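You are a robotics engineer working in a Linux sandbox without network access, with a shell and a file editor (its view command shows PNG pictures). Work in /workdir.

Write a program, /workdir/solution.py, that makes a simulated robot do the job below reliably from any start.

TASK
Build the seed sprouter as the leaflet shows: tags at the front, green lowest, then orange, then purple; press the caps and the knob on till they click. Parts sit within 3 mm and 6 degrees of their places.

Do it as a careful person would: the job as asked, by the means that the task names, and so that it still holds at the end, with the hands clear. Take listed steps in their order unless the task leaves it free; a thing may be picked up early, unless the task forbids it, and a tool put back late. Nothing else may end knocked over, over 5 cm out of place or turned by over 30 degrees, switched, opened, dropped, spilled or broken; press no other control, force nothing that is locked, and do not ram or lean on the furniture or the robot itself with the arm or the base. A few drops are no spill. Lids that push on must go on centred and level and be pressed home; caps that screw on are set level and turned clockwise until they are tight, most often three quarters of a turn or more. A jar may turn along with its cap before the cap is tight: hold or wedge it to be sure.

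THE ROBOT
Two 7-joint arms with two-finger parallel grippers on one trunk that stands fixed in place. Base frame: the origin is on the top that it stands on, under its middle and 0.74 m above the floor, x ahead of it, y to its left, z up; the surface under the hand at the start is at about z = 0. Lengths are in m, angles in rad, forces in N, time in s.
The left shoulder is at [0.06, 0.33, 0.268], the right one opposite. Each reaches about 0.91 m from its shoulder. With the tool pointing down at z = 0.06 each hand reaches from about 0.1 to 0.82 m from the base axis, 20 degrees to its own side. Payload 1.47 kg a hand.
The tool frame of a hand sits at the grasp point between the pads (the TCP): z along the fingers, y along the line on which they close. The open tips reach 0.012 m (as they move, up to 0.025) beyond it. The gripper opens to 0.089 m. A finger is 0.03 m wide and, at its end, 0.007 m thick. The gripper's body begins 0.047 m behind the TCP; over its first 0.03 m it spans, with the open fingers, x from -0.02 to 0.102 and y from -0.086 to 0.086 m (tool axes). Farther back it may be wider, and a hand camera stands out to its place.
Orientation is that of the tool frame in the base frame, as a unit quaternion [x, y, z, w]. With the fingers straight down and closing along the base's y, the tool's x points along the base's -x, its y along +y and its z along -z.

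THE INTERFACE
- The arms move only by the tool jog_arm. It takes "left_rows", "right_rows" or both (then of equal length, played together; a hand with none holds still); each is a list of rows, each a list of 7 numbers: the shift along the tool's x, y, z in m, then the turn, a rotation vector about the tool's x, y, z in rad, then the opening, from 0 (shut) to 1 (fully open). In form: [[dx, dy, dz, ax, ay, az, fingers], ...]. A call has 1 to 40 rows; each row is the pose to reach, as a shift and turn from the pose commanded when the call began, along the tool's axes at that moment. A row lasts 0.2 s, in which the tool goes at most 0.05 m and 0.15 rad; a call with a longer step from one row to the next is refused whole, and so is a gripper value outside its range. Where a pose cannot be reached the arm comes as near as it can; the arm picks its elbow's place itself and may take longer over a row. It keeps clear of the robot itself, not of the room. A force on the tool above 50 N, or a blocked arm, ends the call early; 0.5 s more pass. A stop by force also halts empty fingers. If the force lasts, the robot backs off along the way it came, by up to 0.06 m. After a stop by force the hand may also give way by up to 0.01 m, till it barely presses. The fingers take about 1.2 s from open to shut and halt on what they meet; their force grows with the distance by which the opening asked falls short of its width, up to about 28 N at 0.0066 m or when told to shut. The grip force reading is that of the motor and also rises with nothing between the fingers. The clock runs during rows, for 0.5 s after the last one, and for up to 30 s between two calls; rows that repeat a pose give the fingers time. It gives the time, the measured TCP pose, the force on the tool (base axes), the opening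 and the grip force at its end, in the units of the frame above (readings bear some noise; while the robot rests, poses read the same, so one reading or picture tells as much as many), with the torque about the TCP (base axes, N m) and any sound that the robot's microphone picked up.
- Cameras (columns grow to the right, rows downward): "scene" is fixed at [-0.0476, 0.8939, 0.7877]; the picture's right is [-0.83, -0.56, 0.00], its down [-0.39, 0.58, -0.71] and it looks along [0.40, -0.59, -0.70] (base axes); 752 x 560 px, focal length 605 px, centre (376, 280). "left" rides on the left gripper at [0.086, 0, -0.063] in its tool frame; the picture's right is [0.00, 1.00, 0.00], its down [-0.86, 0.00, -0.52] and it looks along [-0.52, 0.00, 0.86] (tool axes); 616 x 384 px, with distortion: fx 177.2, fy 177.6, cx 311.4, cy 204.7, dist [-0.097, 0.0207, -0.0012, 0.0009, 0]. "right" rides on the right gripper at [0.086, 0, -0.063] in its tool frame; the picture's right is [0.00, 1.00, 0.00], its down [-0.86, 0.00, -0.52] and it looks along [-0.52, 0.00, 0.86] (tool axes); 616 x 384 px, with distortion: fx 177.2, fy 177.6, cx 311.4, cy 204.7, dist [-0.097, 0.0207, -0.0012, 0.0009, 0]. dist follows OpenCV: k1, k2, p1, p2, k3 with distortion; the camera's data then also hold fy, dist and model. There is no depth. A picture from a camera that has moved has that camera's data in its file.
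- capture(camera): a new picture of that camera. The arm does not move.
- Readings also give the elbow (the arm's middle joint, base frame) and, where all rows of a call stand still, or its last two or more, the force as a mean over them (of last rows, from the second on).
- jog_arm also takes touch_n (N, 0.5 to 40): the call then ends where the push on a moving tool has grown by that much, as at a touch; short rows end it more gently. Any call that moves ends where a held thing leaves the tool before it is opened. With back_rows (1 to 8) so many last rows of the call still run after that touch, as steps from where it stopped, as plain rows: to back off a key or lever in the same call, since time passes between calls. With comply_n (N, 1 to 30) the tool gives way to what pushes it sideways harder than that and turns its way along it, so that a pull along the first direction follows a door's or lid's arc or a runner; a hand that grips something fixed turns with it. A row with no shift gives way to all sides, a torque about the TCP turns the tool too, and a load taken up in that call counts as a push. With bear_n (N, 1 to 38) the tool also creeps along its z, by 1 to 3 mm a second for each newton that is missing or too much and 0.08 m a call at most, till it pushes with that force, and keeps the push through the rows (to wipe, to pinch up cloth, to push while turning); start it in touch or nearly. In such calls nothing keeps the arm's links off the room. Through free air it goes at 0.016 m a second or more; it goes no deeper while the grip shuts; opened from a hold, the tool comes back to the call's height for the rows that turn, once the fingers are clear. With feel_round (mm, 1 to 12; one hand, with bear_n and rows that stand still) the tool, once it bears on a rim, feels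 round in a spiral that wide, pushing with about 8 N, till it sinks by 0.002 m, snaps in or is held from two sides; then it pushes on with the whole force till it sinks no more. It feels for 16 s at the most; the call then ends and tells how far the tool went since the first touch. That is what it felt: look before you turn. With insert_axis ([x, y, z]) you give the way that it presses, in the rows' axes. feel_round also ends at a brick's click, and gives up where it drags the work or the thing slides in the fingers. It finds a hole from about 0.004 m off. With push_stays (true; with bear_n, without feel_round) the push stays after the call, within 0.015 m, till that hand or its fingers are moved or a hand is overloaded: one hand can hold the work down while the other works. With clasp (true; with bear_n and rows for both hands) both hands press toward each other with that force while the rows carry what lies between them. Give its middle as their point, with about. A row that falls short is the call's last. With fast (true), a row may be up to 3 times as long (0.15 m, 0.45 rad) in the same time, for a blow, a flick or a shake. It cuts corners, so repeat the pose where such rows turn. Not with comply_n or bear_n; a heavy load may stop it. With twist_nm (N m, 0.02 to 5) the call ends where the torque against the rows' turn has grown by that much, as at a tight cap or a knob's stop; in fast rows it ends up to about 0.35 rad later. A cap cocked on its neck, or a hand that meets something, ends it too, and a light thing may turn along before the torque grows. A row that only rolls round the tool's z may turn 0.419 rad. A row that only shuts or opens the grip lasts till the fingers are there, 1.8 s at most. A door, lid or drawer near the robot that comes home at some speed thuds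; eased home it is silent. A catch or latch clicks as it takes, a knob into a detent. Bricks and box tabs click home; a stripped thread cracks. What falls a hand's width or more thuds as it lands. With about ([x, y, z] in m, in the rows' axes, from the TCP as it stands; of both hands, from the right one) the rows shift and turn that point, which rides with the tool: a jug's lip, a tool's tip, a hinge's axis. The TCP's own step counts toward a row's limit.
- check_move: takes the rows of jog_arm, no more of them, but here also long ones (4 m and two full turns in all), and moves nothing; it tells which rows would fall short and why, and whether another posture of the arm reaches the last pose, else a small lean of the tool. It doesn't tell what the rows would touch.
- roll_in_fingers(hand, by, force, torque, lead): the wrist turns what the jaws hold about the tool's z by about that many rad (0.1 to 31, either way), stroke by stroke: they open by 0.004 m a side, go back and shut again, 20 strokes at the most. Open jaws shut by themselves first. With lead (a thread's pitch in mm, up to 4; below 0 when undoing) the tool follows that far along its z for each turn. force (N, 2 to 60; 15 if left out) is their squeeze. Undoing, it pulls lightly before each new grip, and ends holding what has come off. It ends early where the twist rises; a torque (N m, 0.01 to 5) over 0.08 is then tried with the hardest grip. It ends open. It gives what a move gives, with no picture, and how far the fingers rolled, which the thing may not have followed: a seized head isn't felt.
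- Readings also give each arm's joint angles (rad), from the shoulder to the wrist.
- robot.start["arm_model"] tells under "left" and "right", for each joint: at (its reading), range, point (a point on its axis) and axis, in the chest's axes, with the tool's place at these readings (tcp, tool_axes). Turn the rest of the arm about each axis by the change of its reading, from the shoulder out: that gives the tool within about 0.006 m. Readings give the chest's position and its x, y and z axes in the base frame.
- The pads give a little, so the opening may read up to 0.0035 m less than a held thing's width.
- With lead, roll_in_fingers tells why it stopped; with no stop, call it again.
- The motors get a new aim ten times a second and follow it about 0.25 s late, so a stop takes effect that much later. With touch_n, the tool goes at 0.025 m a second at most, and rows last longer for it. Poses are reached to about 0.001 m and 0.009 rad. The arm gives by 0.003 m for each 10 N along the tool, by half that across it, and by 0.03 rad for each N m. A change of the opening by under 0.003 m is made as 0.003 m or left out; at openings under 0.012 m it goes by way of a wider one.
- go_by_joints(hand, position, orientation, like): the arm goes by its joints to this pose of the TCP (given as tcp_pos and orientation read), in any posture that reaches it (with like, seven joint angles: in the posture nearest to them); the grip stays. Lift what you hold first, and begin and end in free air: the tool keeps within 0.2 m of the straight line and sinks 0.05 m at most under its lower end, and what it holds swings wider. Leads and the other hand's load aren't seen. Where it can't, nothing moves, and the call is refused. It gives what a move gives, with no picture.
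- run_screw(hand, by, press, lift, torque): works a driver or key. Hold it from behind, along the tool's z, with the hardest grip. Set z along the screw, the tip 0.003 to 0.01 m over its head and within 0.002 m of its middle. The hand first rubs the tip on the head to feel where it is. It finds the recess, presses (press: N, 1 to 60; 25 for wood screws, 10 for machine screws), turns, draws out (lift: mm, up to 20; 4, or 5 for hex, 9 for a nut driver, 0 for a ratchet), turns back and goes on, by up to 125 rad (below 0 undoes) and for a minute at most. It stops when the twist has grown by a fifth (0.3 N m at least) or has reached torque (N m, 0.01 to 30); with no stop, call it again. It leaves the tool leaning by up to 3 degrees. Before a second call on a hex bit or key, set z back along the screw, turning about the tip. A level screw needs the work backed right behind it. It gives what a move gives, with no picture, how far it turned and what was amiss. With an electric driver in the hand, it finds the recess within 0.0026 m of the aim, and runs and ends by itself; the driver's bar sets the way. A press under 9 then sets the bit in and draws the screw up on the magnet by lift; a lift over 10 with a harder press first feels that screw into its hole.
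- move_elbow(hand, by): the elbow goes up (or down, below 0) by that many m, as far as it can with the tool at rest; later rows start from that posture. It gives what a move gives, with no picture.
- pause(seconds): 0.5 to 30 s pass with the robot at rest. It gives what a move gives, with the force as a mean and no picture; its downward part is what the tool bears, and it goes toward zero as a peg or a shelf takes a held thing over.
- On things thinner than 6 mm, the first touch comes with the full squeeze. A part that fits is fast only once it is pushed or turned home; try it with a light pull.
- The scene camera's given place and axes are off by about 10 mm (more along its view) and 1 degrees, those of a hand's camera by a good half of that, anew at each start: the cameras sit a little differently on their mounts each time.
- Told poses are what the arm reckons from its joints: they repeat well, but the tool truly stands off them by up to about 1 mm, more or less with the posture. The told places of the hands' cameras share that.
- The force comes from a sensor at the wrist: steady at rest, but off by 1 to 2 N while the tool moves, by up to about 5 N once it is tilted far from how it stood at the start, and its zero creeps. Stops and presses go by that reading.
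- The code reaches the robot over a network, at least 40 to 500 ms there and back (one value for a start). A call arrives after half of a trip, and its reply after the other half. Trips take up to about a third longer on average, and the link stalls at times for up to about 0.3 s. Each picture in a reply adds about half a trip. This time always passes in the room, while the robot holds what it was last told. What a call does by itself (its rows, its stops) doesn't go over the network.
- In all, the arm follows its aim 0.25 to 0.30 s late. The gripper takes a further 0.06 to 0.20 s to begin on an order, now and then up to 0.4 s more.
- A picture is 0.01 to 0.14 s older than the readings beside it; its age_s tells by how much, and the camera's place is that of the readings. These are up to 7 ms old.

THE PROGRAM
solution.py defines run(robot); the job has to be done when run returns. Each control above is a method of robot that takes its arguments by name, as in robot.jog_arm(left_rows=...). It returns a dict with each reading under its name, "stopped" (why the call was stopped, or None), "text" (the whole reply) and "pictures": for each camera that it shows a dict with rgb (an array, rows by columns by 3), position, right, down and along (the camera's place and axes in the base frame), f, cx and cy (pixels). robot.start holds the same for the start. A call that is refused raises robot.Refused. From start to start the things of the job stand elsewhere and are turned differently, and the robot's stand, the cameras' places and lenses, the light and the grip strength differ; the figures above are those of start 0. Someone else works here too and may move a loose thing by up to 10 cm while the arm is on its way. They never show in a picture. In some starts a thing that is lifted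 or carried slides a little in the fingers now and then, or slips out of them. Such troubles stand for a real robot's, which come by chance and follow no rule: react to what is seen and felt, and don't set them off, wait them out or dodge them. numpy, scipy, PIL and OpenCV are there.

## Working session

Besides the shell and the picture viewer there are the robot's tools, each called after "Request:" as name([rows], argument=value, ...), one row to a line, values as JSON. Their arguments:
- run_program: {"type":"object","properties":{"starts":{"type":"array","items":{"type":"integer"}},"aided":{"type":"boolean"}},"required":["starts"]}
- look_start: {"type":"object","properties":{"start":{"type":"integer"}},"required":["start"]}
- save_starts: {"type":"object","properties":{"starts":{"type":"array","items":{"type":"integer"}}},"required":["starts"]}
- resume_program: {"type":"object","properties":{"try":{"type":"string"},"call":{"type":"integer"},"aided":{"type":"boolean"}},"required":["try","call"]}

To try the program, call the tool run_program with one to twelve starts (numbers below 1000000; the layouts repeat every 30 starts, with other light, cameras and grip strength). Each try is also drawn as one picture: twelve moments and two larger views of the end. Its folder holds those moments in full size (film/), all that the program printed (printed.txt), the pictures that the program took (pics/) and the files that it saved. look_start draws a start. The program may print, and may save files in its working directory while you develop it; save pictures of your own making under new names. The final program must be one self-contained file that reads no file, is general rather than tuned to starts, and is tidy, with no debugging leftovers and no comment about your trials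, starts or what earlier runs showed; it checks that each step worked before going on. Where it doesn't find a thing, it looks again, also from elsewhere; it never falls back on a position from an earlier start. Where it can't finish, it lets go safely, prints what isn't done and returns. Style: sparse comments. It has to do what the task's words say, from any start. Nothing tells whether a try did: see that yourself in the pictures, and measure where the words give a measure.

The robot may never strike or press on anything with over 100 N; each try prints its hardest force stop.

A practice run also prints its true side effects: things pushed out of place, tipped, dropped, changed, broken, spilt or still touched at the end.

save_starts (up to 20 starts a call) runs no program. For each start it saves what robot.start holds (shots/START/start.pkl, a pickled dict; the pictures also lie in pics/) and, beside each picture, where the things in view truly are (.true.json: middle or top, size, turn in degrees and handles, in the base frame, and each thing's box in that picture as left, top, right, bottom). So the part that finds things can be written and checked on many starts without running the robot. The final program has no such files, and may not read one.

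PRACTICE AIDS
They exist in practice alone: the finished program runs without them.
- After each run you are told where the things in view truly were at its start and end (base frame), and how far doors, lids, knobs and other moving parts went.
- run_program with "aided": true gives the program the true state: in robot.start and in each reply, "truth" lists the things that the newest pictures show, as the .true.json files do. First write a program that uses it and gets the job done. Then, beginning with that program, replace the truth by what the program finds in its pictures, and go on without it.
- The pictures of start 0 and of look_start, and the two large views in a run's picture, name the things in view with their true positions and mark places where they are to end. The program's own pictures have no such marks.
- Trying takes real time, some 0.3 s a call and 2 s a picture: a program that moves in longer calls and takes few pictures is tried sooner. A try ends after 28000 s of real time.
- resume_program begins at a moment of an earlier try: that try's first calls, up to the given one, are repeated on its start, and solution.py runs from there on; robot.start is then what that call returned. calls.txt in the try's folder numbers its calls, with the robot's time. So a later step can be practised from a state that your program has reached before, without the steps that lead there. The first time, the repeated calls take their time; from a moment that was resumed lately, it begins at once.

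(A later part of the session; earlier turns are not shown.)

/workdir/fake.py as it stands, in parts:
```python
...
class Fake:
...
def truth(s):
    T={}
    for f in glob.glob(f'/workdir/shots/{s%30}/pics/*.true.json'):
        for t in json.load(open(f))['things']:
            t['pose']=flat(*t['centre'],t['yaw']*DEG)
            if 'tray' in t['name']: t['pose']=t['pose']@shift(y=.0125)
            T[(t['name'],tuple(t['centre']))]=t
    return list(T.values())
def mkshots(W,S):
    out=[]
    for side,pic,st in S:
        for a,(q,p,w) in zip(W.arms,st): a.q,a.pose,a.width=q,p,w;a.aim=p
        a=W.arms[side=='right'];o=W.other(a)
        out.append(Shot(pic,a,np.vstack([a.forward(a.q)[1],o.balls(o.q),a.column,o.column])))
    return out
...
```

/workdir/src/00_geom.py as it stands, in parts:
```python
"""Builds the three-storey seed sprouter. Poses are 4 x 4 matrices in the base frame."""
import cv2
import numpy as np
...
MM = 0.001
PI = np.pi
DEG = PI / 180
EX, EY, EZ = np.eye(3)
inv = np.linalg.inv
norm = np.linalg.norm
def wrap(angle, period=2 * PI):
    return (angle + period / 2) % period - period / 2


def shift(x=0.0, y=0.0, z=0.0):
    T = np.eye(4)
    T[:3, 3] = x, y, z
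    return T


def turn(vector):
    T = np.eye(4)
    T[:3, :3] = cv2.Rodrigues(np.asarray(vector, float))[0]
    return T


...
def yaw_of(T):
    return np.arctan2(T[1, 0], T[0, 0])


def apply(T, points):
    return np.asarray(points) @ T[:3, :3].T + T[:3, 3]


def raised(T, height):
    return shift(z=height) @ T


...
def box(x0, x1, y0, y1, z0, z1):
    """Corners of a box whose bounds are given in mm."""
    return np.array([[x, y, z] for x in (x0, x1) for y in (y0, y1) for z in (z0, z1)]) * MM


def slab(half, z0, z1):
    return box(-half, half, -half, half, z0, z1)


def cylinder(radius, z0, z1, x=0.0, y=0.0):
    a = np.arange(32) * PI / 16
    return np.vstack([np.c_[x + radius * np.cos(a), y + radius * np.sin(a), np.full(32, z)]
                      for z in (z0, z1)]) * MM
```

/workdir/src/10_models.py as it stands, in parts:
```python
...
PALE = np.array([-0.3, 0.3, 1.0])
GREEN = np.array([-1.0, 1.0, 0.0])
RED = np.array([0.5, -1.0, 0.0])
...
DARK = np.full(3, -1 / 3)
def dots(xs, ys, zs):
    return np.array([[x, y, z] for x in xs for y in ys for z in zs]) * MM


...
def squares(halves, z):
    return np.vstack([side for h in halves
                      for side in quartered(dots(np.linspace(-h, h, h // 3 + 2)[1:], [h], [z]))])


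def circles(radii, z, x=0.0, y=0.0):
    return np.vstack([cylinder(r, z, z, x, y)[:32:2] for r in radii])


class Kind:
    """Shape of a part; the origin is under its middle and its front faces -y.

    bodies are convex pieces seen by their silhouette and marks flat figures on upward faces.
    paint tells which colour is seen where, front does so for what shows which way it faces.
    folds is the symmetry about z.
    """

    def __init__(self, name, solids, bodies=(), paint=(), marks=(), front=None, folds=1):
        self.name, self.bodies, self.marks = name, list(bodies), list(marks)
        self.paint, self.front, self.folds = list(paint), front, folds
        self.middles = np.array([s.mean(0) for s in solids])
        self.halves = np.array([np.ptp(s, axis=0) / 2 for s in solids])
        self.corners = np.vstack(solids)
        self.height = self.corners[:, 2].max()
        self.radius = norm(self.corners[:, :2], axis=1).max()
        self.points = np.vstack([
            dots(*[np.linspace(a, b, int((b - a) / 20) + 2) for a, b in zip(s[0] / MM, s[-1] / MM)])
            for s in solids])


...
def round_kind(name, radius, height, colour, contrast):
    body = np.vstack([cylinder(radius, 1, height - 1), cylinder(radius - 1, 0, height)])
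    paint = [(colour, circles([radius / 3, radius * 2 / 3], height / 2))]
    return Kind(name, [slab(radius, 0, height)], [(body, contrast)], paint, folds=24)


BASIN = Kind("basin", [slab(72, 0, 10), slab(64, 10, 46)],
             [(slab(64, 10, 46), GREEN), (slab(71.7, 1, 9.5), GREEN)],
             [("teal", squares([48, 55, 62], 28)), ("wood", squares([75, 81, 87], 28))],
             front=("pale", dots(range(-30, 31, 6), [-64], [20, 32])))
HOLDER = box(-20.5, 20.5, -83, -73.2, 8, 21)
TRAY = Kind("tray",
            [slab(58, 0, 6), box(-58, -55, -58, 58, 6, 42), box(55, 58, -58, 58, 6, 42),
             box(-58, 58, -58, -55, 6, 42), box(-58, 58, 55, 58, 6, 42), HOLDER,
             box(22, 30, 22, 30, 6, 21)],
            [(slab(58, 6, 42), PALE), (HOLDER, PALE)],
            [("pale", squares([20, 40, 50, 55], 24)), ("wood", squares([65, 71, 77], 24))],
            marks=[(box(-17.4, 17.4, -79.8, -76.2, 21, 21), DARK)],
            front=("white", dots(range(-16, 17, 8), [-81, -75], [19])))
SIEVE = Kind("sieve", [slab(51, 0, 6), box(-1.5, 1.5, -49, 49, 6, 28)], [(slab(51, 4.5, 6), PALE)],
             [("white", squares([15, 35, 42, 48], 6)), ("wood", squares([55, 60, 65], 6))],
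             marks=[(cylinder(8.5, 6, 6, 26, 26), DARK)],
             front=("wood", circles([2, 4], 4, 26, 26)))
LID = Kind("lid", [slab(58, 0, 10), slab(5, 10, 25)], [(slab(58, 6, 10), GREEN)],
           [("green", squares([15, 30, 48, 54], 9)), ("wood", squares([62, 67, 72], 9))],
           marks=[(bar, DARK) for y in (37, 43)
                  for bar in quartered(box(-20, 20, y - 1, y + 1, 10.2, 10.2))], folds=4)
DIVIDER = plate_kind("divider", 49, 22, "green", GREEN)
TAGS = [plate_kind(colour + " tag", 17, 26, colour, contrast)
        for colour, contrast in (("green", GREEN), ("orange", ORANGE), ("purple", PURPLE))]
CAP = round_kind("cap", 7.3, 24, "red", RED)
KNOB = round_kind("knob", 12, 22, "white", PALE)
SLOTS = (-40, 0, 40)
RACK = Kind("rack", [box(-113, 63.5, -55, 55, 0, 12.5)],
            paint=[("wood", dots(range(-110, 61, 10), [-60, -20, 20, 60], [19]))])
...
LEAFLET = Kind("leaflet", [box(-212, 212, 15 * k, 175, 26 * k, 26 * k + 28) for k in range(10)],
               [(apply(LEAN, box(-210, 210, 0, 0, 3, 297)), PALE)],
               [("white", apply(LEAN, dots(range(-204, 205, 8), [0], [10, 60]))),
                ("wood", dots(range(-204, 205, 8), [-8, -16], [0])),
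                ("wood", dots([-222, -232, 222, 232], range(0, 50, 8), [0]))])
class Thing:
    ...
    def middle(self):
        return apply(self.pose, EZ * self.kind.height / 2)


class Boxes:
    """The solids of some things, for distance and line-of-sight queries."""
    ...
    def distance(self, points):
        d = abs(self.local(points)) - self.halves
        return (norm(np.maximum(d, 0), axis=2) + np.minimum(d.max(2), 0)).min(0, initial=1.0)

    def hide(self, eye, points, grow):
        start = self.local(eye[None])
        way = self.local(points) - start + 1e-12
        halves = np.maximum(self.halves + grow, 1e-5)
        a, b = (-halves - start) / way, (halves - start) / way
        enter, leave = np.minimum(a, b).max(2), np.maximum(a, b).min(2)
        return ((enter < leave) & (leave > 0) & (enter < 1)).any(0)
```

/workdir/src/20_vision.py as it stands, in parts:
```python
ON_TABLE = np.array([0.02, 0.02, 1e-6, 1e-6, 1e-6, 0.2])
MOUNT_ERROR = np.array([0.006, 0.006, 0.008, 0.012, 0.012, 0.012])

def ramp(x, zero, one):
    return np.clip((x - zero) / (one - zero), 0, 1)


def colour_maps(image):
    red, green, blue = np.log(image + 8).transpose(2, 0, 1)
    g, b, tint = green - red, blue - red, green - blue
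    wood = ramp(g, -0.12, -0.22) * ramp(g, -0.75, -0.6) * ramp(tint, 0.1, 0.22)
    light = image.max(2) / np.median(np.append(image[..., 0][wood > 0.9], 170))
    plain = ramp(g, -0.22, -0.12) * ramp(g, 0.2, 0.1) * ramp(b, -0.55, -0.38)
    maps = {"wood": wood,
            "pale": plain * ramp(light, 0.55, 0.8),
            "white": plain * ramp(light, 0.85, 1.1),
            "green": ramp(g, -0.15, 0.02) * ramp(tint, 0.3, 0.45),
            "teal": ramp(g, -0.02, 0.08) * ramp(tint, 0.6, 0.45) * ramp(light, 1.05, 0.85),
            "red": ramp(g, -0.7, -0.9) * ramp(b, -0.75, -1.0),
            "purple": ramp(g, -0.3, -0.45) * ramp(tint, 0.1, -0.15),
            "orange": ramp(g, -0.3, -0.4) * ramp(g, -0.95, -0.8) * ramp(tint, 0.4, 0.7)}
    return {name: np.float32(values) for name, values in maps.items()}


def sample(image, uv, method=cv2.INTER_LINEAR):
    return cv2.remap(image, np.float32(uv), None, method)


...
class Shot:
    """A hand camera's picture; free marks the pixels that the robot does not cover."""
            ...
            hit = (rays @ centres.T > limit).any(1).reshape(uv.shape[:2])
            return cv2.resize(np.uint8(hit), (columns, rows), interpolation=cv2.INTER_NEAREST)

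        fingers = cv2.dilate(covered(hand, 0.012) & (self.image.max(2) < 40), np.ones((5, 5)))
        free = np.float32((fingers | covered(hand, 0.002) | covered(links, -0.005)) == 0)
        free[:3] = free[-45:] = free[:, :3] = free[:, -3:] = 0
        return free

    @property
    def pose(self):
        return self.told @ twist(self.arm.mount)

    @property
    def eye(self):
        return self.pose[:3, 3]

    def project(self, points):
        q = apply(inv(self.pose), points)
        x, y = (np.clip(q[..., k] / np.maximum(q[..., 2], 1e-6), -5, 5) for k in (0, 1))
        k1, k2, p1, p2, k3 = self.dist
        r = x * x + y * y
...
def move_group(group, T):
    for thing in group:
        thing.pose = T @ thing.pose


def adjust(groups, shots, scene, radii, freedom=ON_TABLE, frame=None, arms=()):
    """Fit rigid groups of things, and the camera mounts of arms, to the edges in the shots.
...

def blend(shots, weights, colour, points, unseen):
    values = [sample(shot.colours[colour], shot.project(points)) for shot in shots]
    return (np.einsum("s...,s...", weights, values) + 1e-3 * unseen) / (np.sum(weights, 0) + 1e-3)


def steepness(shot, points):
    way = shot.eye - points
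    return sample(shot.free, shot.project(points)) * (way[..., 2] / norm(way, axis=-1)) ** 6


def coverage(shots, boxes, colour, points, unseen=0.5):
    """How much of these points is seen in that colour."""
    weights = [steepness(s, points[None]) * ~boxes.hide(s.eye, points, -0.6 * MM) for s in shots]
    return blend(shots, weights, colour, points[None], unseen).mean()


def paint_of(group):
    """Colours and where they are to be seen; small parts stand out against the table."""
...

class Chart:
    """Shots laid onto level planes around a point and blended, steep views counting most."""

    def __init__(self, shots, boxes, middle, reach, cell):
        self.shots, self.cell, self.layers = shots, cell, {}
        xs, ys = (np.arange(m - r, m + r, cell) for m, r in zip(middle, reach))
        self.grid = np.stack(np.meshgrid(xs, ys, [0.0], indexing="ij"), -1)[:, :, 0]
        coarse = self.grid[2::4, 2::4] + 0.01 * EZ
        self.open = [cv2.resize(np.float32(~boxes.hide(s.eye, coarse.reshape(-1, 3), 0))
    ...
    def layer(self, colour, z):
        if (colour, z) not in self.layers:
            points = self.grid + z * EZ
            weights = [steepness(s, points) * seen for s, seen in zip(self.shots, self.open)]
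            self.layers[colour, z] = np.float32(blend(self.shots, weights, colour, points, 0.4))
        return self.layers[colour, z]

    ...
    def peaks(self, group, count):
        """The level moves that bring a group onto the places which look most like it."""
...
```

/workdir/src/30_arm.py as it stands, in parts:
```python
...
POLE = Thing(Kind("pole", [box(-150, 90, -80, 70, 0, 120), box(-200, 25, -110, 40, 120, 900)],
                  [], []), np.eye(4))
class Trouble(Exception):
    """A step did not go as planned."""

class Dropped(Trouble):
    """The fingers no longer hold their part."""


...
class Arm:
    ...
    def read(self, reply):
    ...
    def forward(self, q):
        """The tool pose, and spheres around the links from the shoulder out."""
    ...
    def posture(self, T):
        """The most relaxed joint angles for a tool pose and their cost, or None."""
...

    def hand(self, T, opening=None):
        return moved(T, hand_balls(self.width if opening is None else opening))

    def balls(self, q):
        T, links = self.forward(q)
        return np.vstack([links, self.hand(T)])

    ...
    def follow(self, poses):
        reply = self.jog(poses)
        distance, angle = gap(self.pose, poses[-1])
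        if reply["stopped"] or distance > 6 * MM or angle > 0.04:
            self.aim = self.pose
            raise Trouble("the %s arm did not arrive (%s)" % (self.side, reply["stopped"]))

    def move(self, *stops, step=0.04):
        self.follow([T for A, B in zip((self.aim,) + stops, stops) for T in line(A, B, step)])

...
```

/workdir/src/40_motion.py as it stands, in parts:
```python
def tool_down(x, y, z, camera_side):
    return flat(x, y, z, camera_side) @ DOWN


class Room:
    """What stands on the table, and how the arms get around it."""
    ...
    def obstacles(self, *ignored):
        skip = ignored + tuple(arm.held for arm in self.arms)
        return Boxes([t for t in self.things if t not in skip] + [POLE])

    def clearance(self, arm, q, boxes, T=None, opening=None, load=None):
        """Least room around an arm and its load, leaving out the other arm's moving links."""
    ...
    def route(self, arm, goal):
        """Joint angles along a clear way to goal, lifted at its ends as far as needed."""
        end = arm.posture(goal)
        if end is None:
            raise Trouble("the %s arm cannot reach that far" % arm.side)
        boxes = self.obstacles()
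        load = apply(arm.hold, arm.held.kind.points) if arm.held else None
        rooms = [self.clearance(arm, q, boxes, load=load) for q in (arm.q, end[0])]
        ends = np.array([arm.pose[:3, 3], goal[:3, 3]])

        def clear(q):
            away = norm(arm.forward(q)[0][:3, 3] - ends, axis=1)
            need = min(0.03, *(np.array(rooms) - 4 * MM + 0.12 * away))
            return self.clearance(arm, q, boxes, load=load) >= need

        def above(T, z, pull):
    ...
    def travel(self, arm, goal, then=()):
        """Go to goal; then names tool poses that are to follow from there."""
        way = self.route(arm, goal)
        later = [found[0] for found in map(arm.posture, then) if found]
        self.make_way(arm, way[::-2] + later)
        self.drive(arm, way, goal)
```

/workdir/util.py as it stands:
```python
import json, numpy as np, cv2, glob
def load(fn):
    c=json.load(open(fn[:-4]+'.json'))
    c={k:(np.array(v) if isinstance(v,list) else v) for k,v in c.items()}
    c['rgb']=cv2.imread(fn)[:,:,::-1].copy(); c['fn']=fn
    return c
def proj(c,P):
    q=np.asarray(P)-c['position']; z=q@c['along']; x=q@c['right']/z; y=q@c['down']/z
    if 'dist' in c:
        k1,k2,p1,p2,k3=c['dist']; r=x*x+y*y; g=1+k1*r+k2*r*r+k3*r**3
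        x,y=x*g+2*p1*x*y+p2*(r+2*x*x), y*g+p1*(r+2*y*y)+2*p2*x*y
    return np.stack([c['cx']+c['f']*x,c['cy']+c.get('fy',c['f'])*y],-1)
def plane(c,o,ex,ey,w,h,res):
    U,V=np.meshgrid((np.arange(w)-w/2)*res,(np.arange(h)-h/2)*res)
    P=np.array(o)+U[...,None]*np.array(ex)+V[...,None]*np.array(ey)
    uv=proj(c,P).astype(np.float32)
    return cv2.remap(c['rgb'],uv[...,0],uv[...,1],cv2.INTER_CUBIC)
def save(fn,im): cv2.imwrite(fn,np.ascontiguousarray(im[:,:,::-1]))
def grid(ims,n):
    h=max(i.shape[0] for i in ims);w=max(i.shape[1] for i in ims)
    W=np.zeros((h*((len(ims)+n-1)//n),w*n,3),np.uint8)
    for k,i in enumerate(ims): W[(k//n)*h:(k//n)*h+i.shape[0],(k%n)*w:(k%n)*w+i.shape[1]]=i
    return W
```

View /workdir/v/a.png

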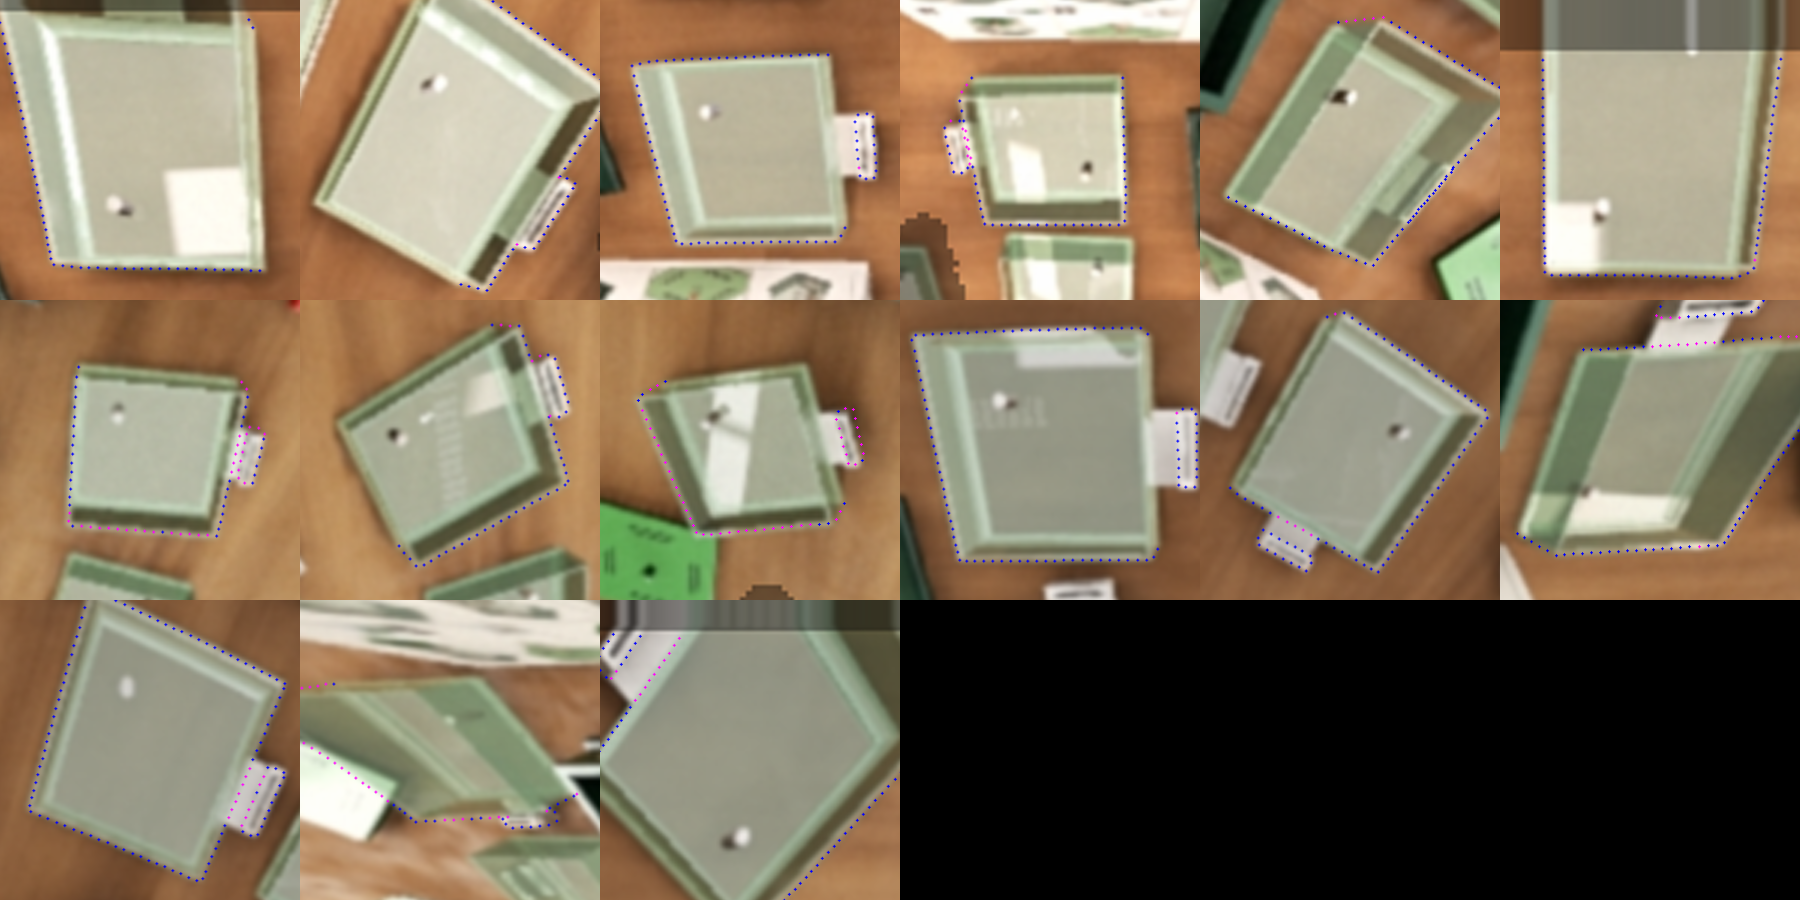

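```bash
cd /workdir && python3 - <<'E'
import re
p='src/10_models.py';s=open(p).read()
a=s.index('TRAY = Kind');b=s.index('SIEVE = Kind')
s=s[:a]+'''TRAY = Kind("tray",
            [slab(53, 0, 6), box(-58, -55, -58, 58, 6, 42), box(55, 58, -58, 58, 6, 42),
             box(-58, 58, -58, -55, 6, 42), box(-58, 58, 55, 58, 6, 42), HOLDER,
             box(-20.5, 20.5, -75, -56, 8, 11), box(22, 30, 22, 30, 6, 21)],
            [(np.vstack([slab(58, 6, 42), slab(53, 0, 0)]), MINT), (HOLDER, PALE)],
            [("pale", squares([30, 46, 51, 56], 8)), ("pale", squares([46, 51, 56], 40)),
             ("wood", squares([63, 68, 73], 24))],
            marks=[(box(-17.4, 17.4, -79.8, -76.2, 21, 21), DARK)],
            front=("white", dots(range(-16, 17, 8), [-81, -73], [17])))
'''+s[b:]
s=s.replace('GREEN = np','MINT = np.array([-1.0, 0.8, 0.4])\nGREEN = np',1)
open(p,'w').write(s)
p='src/20_vision.py';s=open(p).read()
s=s.replace('"pale": plain * ramp(light, 0.55, 0.8),','"pale": ramp(g, -0.25, -0.15) * ramp(g, 0.25, 0.15) * ramp(light, 0.35, 0.65),')
open(p,'w').write(s)
E
cat > t.py <<'E'
from fake import *
ims=[]
for s in (0,29,15,19,4,9):
    W=Room(Fake(s));t0=time.time();shots=mkshots(W,pickle.load(open(glob.glob(f'runs/00[89]_start{s}/survey.pkl')[0],'rb')))
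    TR=truth(s);print('---',s)
    ch=Chart(shots,Boxes([POLE]),(.52,0),(.6,.95),.005)
    th=[Thing(kind,T) for kind,n in((BASIN,1),(LID,1),(SIEVE,3)) for T in ch.peaks([Thing(kind,np.eye(4))],n)]
    sup=adjust([[t] for t in th],shots,th+[POLE],(8,6,4,3,2,2),arms=W.arms)
    ch=Chart(shots,Boxes([POLE]),(.52,0),(.6,.95),.004)
    def mk(kind):
        g=[Thing(kind,shift(x=-.012,z=.0073)@turn(EY*PI/2) if kind is CAP else np.eye(4))]
        if kind is RACK: g+=[Thing(DIVIDER,shift(0,y*MM,.006)) for y in SLOTS]+[Thing(k,shift(-.087,y*MM,.006)) for k,y in zip(TAGS,(40,-40,0))]
        return g
    for kind,n in((LEAFLET,3),(TRAY,5),(RACK,2),(CAP,5),(KNOB,3)):
        o=[]
        for T in ch.peaks(mk(kind),n):
            g=mk(kind);move_group(g,T);t=g[0];su=adjust([g],shots,[POLE],(6,3,2))[0];T=shift(*(g[2] if len(g)>1 else t).middle);p=np.prod([coverage(shots,Boxes([POLE]),c,P) for c,P in paint_of(g)])
            b=min(TR,key=lambda x:norm(x['pose'][:2,3]-T[:2,3]))
            o.append('%s %.2f %.2f %.1fmm %d'%(b['name'][-5:],p,su,norm(b['pose'][:2,3]-T[:2,3])/MM,wrap(yaw_of(t.pose)-yaw_of(b['pose']),PI/2)/DEG))
        print(kind.name,' | '.join(o),round(time.time()-t0,1))
E
python3 t.py
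```

```text
--- 0
leaflet basin 0.74 0.79 125.8mm -7 | r lid 0.70 0.28 345.1mm 23 | vider 0.71 0.46 313.8mm -17 8.2
tray  tray 0.72 0.72 1.5mm 0 |  tray 0.72 0.85 0.9mm 0 |  tray 0.67 0.79 0.8mm 0 | sieve 0.50 0.25 7.3mm 0 | sieve 0.48 0.20 17.6mm 0 9.8
rack vider 0.52 0.91 0.4mm 0 17.0
cap n cap 0.94 0.29 5.9mm 37 | n cap 0.95 0.54 40.4mm -25 | n cap 0.52 0.38 8.3mm 2 | sieve 0.41 0.00 126.8mm 13 | n cap 0.39 0.00 167.0mm 11 18.2
knob sieve 0.98 0.74 114.1mm 5 | sieve 0.62 0.34 55.4mm 6 | sieve 0.64 0.35 56.3mm 4 19.2
--- 29
leaflet n cap 0.78 0.79 107.3mm -18 | r lid 0.49 0.36 310.0mm 0 | n cap 0.40 0.09 85.1mm -36 8.2
tray  tray 0.62 0.79 0.6mm 0 | sieve 0.54 0.18 12.4mm 0 | sieve 0.48 0.26 13.1mm -2 |  tray 0.44 0.78 1.2mm 0 |  tray 0.49 0.13 15.3mm -37 10.3
rack vider 0.59 0.92 0.2mm 0 | sieve 0.05 0.05 114.6mm -20 17.4
cap sieve 0.81 0.30 137.0mm -40 | n cap 0.97 0.28 3.3mm 8 | n cap 0.94 0.42 4.6mm -29 | sieve 0.39 0.00 102.6mm -22 | vider 0.07 0.25 76.6mm 9 18.7
knob n cap 0.96 0.86 114.4mm 17 | sieve 0.59 0.43 54.3mm -24 | sieve 0.64 0.29 56.0mm 34 19.4
--- 15
leaflet basin 0.80 0.85 185.2mm 3 | r lid 0.75 0.44 292.4mm -2 | sieve 0.63 0.39 155.4mm 17 8.0
tray  tray 0.76 0.80 1.0mm 0 |  tray 0.77 0.92 0.4mm 0 |  tray 0.72 0.94 0.4mm 0 | sieve 0.46 0.19 6.6mm 0 | sieve 0.48 0.28 15.8mm 0 9.4
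rack vider 0.34 0.84 1.3mm 0 16.0
cap n cap 0.78 0.35 6.2mm 14 | n cap 0.98 0.85 0.4mm -7 | n cap 0.97 0.70 156.5mm -11 |  tray 0.41 0.00 186.6mm 3 |  tray 0.39 0.00 220.2mm -4 17.2
knob g tag 0.97 0.93 146.4mm 1 | sieve 0.58 0.31 53.1mm 3 | sieve 0.60 0.38 54.6mm 17 18.0
--- 19
leaflet n cap 0.69 0.73 88.6mm 9 | sieve 0.49 0.24 34.8mm -4 | vider 0.52 0.23 285.1mm -9 7.5
tray  tray 0.72 0.79 0.6mm 0 |  tray 0.68 0.72 1.7mm 0 |  tray 0.67 0.80 1.1mm 0 | sieve 0.47 0.18 7.5mm -1 | sieve 0.48 0.22 6.7mm 0 9.3
rack vider 0.53 0.86 1.0mm 0 | sieve 0.09 0.00 134.9mm 2 15.8
cap n cap 0.91 0.45 1.5mm 7 |  tray 0.87 0.38 97.9mm -20 | n cap 0.80 0.39 1.6mm -16 | l tag 0.41 0.00 131.9mm 36 | l tag 0.37 0.00 140.1mm 36 16.6
knob n cap 0.89 0.82 117.9mm -31 | sieve 0.62 0.29 54.6mm 37 | sieve 0.60 0.31 54.9mm 37 17.1
--- 4
leaflet basin 0.80 0.85 175.8mm -2 | g tag 0.65 0.33 205.6mm 21 | r lid 0.67 0.33 247.8mm 7 6.2
tray  tray 0.78 0.82 0.4mm 0 |  tray 0.61 0.76 0.6mm 0 |  tray 0.57 0.89 0.7mm 0 | sieve 0.52 0.25 9.1mm 0 | sieve 0.44 0.44 8.9mm 0 7.7
rack vider 0.63 0.93 0.6mm 0 13.3
cap n cap 0.98 0.52 2.3mm 31 | n cap 0.94 0.65 3.2mm 9 |  tray 0.98 0.34 112.0mm -35 | n cap 0.41 0.00 44.1mm 32 |  tray 0.39 0.00 121.0mm -4 14.0
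knob basin 0.97 0.89 114.7mm 3 | sieve 0.49 0.31 50.4mm 0 | n cap 0.65 0.45 278.6mm 32 14.5
--- 9
leaflet sieve 0.80 0.84 152.2mm -2 | r lid 0.76 0.44 359.5mm -36 |  tray 0.43 0.21 316.8mm -4 5.5
tray  tray 0.66 0.77 0.2mm 0 |  tray 0.70 0.75 0.9mm 0 |  tray 0.55 0.77 0.6mm 0 | sieve 0.50 0.25 8.3mm 0 | sieve 0.53 0.13 9.2mm 0 6.7
rack vider 0.32 0.95 0.4mm 0 13.8
cap n cap 0.75 0.33 6.3mm -33 | n cap 0.88 0.43 2.2mm 3 | n cap 0.98 0.78 107.5mm -21 | sieve 0.41 0.00 118.6mm -37 | n cap 0.39 0.00 141.0mm -36 14.9
knob n cap 0.92 0.78 51.7mm -36 | sieve 0.61 0.33 56.2mm -3 | sieve 0.58 0.35 56.3mm 1 15.5
```

```bash
cd /workdir && python3 - <<'E'
p='src/10_models.py';s=open(p).read()
s=s.replace("paint = [(colour, circles([radius / 3, radius * 2 / 3], height / 2))]","paint = [(colour, cylinder(radius * 0.6, 3, height - 3)[::4])]")
s=s.replace('front=("pale", dots(range(-30, 31, 6), [-64], [20, 32])))','front=("white", dots(range(-30, 31, 6), [-64], [20, 32]), 0.2 * EZ - EY))')
s=s.replace('[-81, -73], [17])))','[-81, -73], [17]), EZ))').replace('circles([2, 4], 4, 26, 26)))','circles([2, 4], 4, 26, 26), EZ))')
s=s.replace('''    paint tells which colour is seen where, front does so for what shows which way it faces.
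    folds is the symmetry about z.''','''    paint tells which colour is seen where. front does so for the feature that shows which way
    the part faces, and adds from where to look. folds is the symmetry about z.''')
open(p,'w').write(s)
p='src/20_vision.py';s=open(p).read()
a=s.index('def steepness');b=s.index('class Chart')
s=s[:a]+'''def steepness(shot, points, facing=EZ):
    way = shot.eye - points
    cosine = np.maximum(way @ facing / norm(way, axis=-1), 0)
    return sample(shot.free, shot.project(points)) * cosine ** 6


def coverage(shots, boxes, colour, points, facing=EZ):
    """How much of these points is seen in that colour."""
    weights = [steepness(s, points[None], facing) * ~boxes.hide(s.eye, points, -0.6 * MM)
               for s in shots]
    return blend(shots, weights, colour, points[None]).mean()


def paint_of(group):
    """Colours and where they are to be seen; small parts stand out against the table."""
    paint = [(colour, apply(t.pose, points)) for t in group for colour, points in t.kind.paint]
    if len(paint) == 1:
        around = group[0].middle + dots(range(-60, 61, 3), range(-60, 61, 3), [0])
        paint.append(("wood", around[abs(Boxes(group).distance(around) - 5 * MM) < 3 * MM]))
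    return [(colour, np.vstack([p for c, p in paint if c == colour])) for colour in dict(paint)]


'''+s[b:]
s=s.replace('def blend(shots, weights, colour, points, unseen):','def blend(shots, weights, colour, points):').replace('1e-3 * unseen','1e-3 * UNSEEN').replace('colour, points, 0.4))','colour, points))')
s=s.replace('MOUNT_ERROR =','UNSEEN = 0.35\nMOUNT_ERROR =',1)
open(p,'w').write(s)
E
cat > src/50_finding.py <<'E'


CAMERA = np.array([0.086, 0, -0.063])
LYING = shift(-0.012, 0, 0.0073) @ turn(EY * PI / 2)
TABLE = (0.52, 0.0), (0.6, 0.95)
OVERVIEWS = [(0.4, 0.48, -65), (0.55, 0.3, 0), (0.24, 0.06, 30), (0.58, 0.06, -160)]
KIT = [LEAFLET, BASIN, LID] + [SIEVE] * 3 + [TRAY] * 3 + [RACK, KNOB] + [CAP] * 3


def unpacked(kind):
    """A thing as it comes, with all that stands in it."""
    group = [Thing(kind, LYING if kind is CAP else np.eye(4))]
    if kind is RACK:
        group += [Thing(DIVIDER, shift(0, y * MM, 6 * MM)) for y in SLOTS]
        group += [Thing(tag, shift(-0.087, y * MM, 6 * MM)) for tag, y in zip(TAGS, SLOTS)]
    for thing in group:
        thing.base = group[0]
    return group


class Finder(Room):
    """Keeps the room's things where the hand cameras see them."""

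    def shoot(self, arm, reply=None):
        picture = (reply or self.robot.capture(camera=arm.side))["pictures"][arm.side]
        other = self.other(arm)
        return Shot(picture, arm, np.vstack([arm.forward(arm.q)[1], arm.column,
                                             other.balls(other.q), other.column]))

    def group(self, thing):
        return [t for t in self.things if t.base is thing.base]

    def rest(self, group):
        return [t for t in self.things if t not in group] + [POLE]

    def face(self, thing, shots, scene):
        """Turn a square part's front to where it is seen; returns how plain that was."""
        colour, points, facing = thing.kind.front
        poses = [thing.pose @ turn(EZ * k * PI / 2) for k in range(4)]
        boxes = Boxes(scene + [thing] * (thing.kind is BASIN))
        seen = [coverage(shots, boxes, colour, apply(T, points), T[:3, :3] @ facing) for T in poses]
        thing.pose = poses[np.argmax(seen)]
        return max(seen) - sorted(seen)[-2]

    def rate(self, group, shots, scene, radii=(6, 3, 2)):
        """Fit a group that stands on the table; 0 unless its edges and colours are there."""
        support = adjust([group], shots, scene, radii)[0]
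        paint = [coverage(shots, Boxes(scene), *entry) for entry in paint_of(group)]
        return support * np.mean(paint) * (support > 0.55 and sorted(paint)[-2] > 0.42)

    def search(self, group, chart, moves):
        """Put a group on the best of these places, if it is seen at any."""
        scene = self.rest(group)
        trials = []
        for T in moves:
            if Boxes(scene).distance(apply(T, [group[0].middle]) * [1, 1, 0])[0] < 3 * MM:
                continue
            for yaw in (0, 30 * DEG, -30 * DEG)[:3 if group[0].kind in (TRAY, CAP) else 1]:
                about = shift(*group[0].middle)
                trial = [Thing(t.kind, T @ about @ turn(EZ * yaw) @ inv(about) @ t.pose) for t in group]
                if trial[0].kind.front and len(trial) == 1:
                    adjust([trial], chart.shots, scene, (8, 4))
                    self.face(trial[0], chart.shots, scene)
                trials.append((self.rate(trial, chart.shots, scene), trial))
                if trials[-1][0]:
                    break
        quality, trial = max(trials, key=lambda entry: entry[0], default=(0, []))
        for thing, found in zip(group, trial if quality else []):
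            thing.pose = found.pose
        return quality

    def viewpoint(self, arm, point, turns, heights, angles=(9, 20, 32, 45)):
        """The first free tool pose whose camera sees point from that high and that far aside."""
        boxes = self.obstacles()
        for height, angle, T in product(heights, angles, turns):
            sight = CAMERA + height * np.array([-np.tan(angle * DEG), 0, 1])
            T = shift(*(point - apply(T, sight))) @ T
            found = arm.posture(T)
            if (found and found[1] < 2.5 and self.clearance(arm, found[0], boxes, load=arm.load) > 0.02
                    and not boxes.hide(apply(T, CAMERA), point[None] + 0.03 * EZ, 0)[0]):
                return T
        return None

    def overlook(self, x, y):
        """A picture of that part of the table from high above, if an arm gets there."""
        point = np.array([x, y, 0.02])
        for arm in sorted(self.arms, key=lambda arm: norm(arm.shoulder - point)):
            turns = [tool_down(0, 0, 0, yaw_of(arm.pose) + k * PI / 4) for k in (0, 1, -1, 2, -2, 3, -3, 4)]
            T = self.viewpoint(arm, point, turns, [0.37], (15, 28, 40, 50))
            if T is not None:
                with suppress(Blocked):
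                    self.travel(arm, T)
                    return self.shoot(arm)
        return None

    def look_around(self, groups, hints):
        """Search for groups at the hinted places and then all over; returns those not found."""
        grid = [(x, y * way) for x, way in ((0.2, 1), (0.47, -1), (0.75, 1)) for y in (-0.6, -0.2, 0.2, 0.6)]
        for place in hints + grid:
            shot = groups and self.overlook(*place)
            if shot:
                chart = Chart([shot], Boxes(self.rest(sum(groups, []))), place, (0.33, 0.33), 4 * MM)
                groups = [g for g in groups if not self.enter(g, chart, chart.peaks(g, 6))]
        return groups

    def enter(self, group, chart, moves):
        found = self.search(group, chart, moves)
        if found:
            self.things += [t for t in group if t not in self.things]
        return found

    def overview(self):
        shots = [self.shoot(arm, self.robot.start) for arm in self.arms]
        for arm in self.arms:
            arm.move(raised(arm.aim, max(0.34 - arm.aim[2, 3], 0)))
        for arm in self.arms:
            views = [tool_down(x, y * arm.outward, 0.33, side * DEG * arm.outward) for x, y, side in OVERVIEWS]
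            for T in sorted(views, key=lambda T: -arm.posture(T)[0][6] * np.sign(arm.q[6])):
                self.travel(arm, T)
                shots.append(self.shoot(arm))
        return shots

    def take_stock(self, shots):
        """Enter what the overview shows; returns the groups it misses and places to try."""
        chart = Chart(shots, Boxes([POLE]), *TABLE, 5 * MM)
        plain = [Thing(kind, T) for kind in (BASIN, LID, SIEVE)
                 for T in chart.peaks(unpacked(kind), KIT.count(kind))]
        adjust([[t] for t in plain], shots, plain + [POLE], (8, 6, 4, 3, 2, 2), arms=self.arms)
        missing, hints = [], []
        for kind in dict.fromkeys(KIT):
            if kind in (LEAFLET, BASIN, RACK):
                chart = Chart(shots, self.obstacles(), *TABLE, (8 if kind is LEAFLET else 4) * MM)
            moves = chart.peaks(unpacked(kind), 2 * KIT.count(kind) + 2)
            groups = [unpacked(kind) for _ in range(KIT.count(kind))]
            groups = [g for g in groups if not self.enter(g, chart, moves)]
            places = [T[:2, 3] for T in moves if self.obstacles().distance(T[None, :3, 3])[0] > 0.01]
            missing, hints = missing + groups, hints + places[:2 * len(groups)]
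        return missing, hints

    def study_basin(self, shots):
        """Look at the basin from all sides, for its label and the cameras' exact mounts."""
        basin = next(t for t in self.things if t.kind is BASIN)
        close = []
        for arm in self.arms:
            views = [self.viewpoint(arm, basin.middle, [basin.pose @ tool_down(0, 0, 0, k * PI / 2)],
                                    (0.19, 0.24, 0.3), (28, 15)) for k in range(4)]
            views = [T for T in views if T is not None]
            for T in sorted(views, key=lambda T: -arm.posture(T)[0][6] * np.sign(arm.q[6])):
                with suppress(Blocked):
                    self.travel(arm, T)
                    close.append(self.shoot(arm))
        plain = [[t] for t in self.things if t.kind in (BASIN, LID, SIEVE)]
        adjust(plain, shots + close, self.rest([]), (6, 3, 2, 2), arms=self.arms)
        self.face(basin, shots + close, self.rest([basin]))

    def survey(self):
        shots = self.overview()
        missing = self.look_around(*self.take_stock(shots))
        if missing:
            raise Trouble("not found: " + ", ".join(g[0].kind.name for g in missing))
        self.study_basin(shots)
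        self.table = Chart(shots, self.obstacles(), *TABLE, 0.01)
E
python3 - <<'E'
p='/workdir/src/00_geom.py';s=open(p).read()
s=s.replace('import cv2','from contextlib import suppress\nfrom itertools import product\n\nimport cv2',1)
open(p,'w').write(s)
p='/workdir/src/10_models.py';s=open(p).read()
s=s.replace('SLOTS = (-40, 0, 40)','SLOTS = (40, -40, 0)')
open(p,'w').write(s)
p='/workdir/src/30_arm.py';s=open(p).read()
s=s.replace('''class Dropped''','''class Blocked(Trouble):
    """An arm cannot get to where it should."""


class Dropped''')
s=s.replace('raise Trouble("the %s arm did not','raise Blocked("the %s arm did not')
s=s.replace('''    def hand(self, T''','''    @property
    def load(self):
        return apply(self.hold, self.held.kind.points) if self.held else None

    def hand(self, T''')
open(p,'w').write(s)
p='/workdir/src/40_motion.py';s=open(p).read()
s=s.replace('raise Trouble','raise Blocked').replace('''        boxes = self.obstacles()
        load = apply(arm.hold, arm.held.kind.points) if arm.held else None
''','''        boxes, load = self.obstacles(), arm.load
''')
open(p,'w').write(s)
E
cat > t.py <<'E'
from fake import *
for s in (0,29,15,19,4,9):
    W=Finder(Fake(s));t0=time.time();shots=mkshots(W,pickle.load(open(glob.glob(f'runs/00[89]_start{s}/survey.pkl')[0],'rb')))
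    TR=truth(s);m,h=W.take_stock(shots);print('---',s,[g[0].kind.name for g in m],h,round(time.time()-t0,1))
    o=[]
    for t in W.things:
        if t.base is not t: continue
        b=min(TR,key=lambda x:norm(x['pose'][:2,3]-t.middle[:2]));g=W.group(t)
        y=np.arctan2(t.pose[1,2],t.pose[0,2]) if t.kind is CAP else yaw_of(t.pose)
        o.append('%s q%.2f'%(t.kind.name,W.rate(g,shots,W.rest(g),(2,)))+(' f%.2f'%W.face(t,shots,W.rest(g)) if t.kind.front else '')+(' %.1f %d'%(norm(b['pose'][:2,3]-t.middle[:2])/MM,wrap(y-yaw_of(b['pose']))/DEG) if norm(b['pose'][:2,3]-t.middle[:2])<.02 else ''))
    print(' | '.join(o))
E
python3 t.py
```

```text
--- 0 [] [] 18.7
leaflet q0.69 | basin q0.78 f0.73 0.4 0 | lid q0.96 1.0 0 | sieve q0.99 f0.98 1.0 0 | sieve q0.99 f0.96 1.0 0 | sieve q0.98 f0.95 1.3 0 | tray q0.84 f0.86 0.9 0 | tray q0.80 f0.62 0.8 0 | tray q0.76 f0.90 1.5 0 | rack q0.78 0.4 0 | knob q0.65 | cap q0.86 0.7 179 | cap q0.82 | cap q0.72 0.6 -177
--- 29 [] [] 22.1
leaflet q0.70 | basin q0.76 f0.34 1.1 0 | lid q0.79 3.0 0 | sieve q0.97 f0.96 0.4 0 | sieve q0.96 f0.95 1.0 0 | sieve q0.92 f0.55 0.7 0 | tray q0.72 f0.79 0.7 0 | tray q0.64 f0.15 1.2 0 | tray q0.61 f0.72 0.6 0 | rack q0.81 0.2 0 | knob q0.79 | cap q0.92 1.0 177 | cap q0.89 | cap q0.80 1.0 -178
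--- 15 [] [] 20.3
leaflet q0.77 | basin q0.75 f0.80 0.9 0 | lid q0.98 1.1 179 | sieve q0.99 f0.98 1.1 0 | sieve q0.97 f0.94 1.3 0 | sieve q0.96 f0.92 0.8 0 | tray q0.87 f0.92 1.0 0 | tray q0.83 f0.88 0.5 0 | tray q0.81 f0.87 0.4 0 | rack q0.67 1.3 0 | knob q0.86 | cap q0.92 0.5 -179 | cap q0.83 | cap q0.81 0.1 -177
--- 19 [] [] 18.0
leaflet q0.61 | basin q0.72 f0.01 0.8 0 | lid q0.90 0.1 179 | sieve q0.98 f0.96 0.9 0 | sieve q0.95 f0.97 0.8 0 | sieve q0.85 f0.35 1.6 -1 | tray q0.83 f0.83 0.7 0 | tray q0.82 f0.83 1.0 0 | tray q0.76 f0.83 1.6 0 | rack q0.78 1.0 0 | knob q0.87 | cap q0.91 1.4 179 | cap q0.70 | cap q0.58 2.2 -7
--- 4 [] [] 20.4
leaflet q0.76 | basin q0.72 f0.32 1.0 0 | lid q0.97 0.5 0 | sieve q0.99 f0.95 0.7 0 | sieve q0.98 f0.97 0.6 0 | sieve q0.98 f0.93 1.0 0 | tray q0.88 f0.87 0.4 0 | tray q0.78 f0.68 0.6 0 | tray q0.76 f0.63 0.7 0 | rack q0.87 0.6 0 | knob q0.84 | cap q0.86 | cap q0.82 0.6 175 | cap q0.82 0.7 -179
--- 9 [] [] 24.2
leaflet q0.76 | basin q0.78 f0.24 0.1 -179 | lid q0.94 1.0 -179 | sieve q0.99 f0.98 0.3 0 | sieve q0.97 f0.94 0.5 0 | sieve q0.96 f0.90 0.5 0 | tray q0.81 f0.56 0.2 0 | tray q0.78 f0.92 0.8 0 | tray q0.70 f0.71 0.6 0 | rack q0.78 0.3 0 | knob q0.67 | cap q0.87 | cap q0.87 0.5 -179 | cap q0.74 1.2 2
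```

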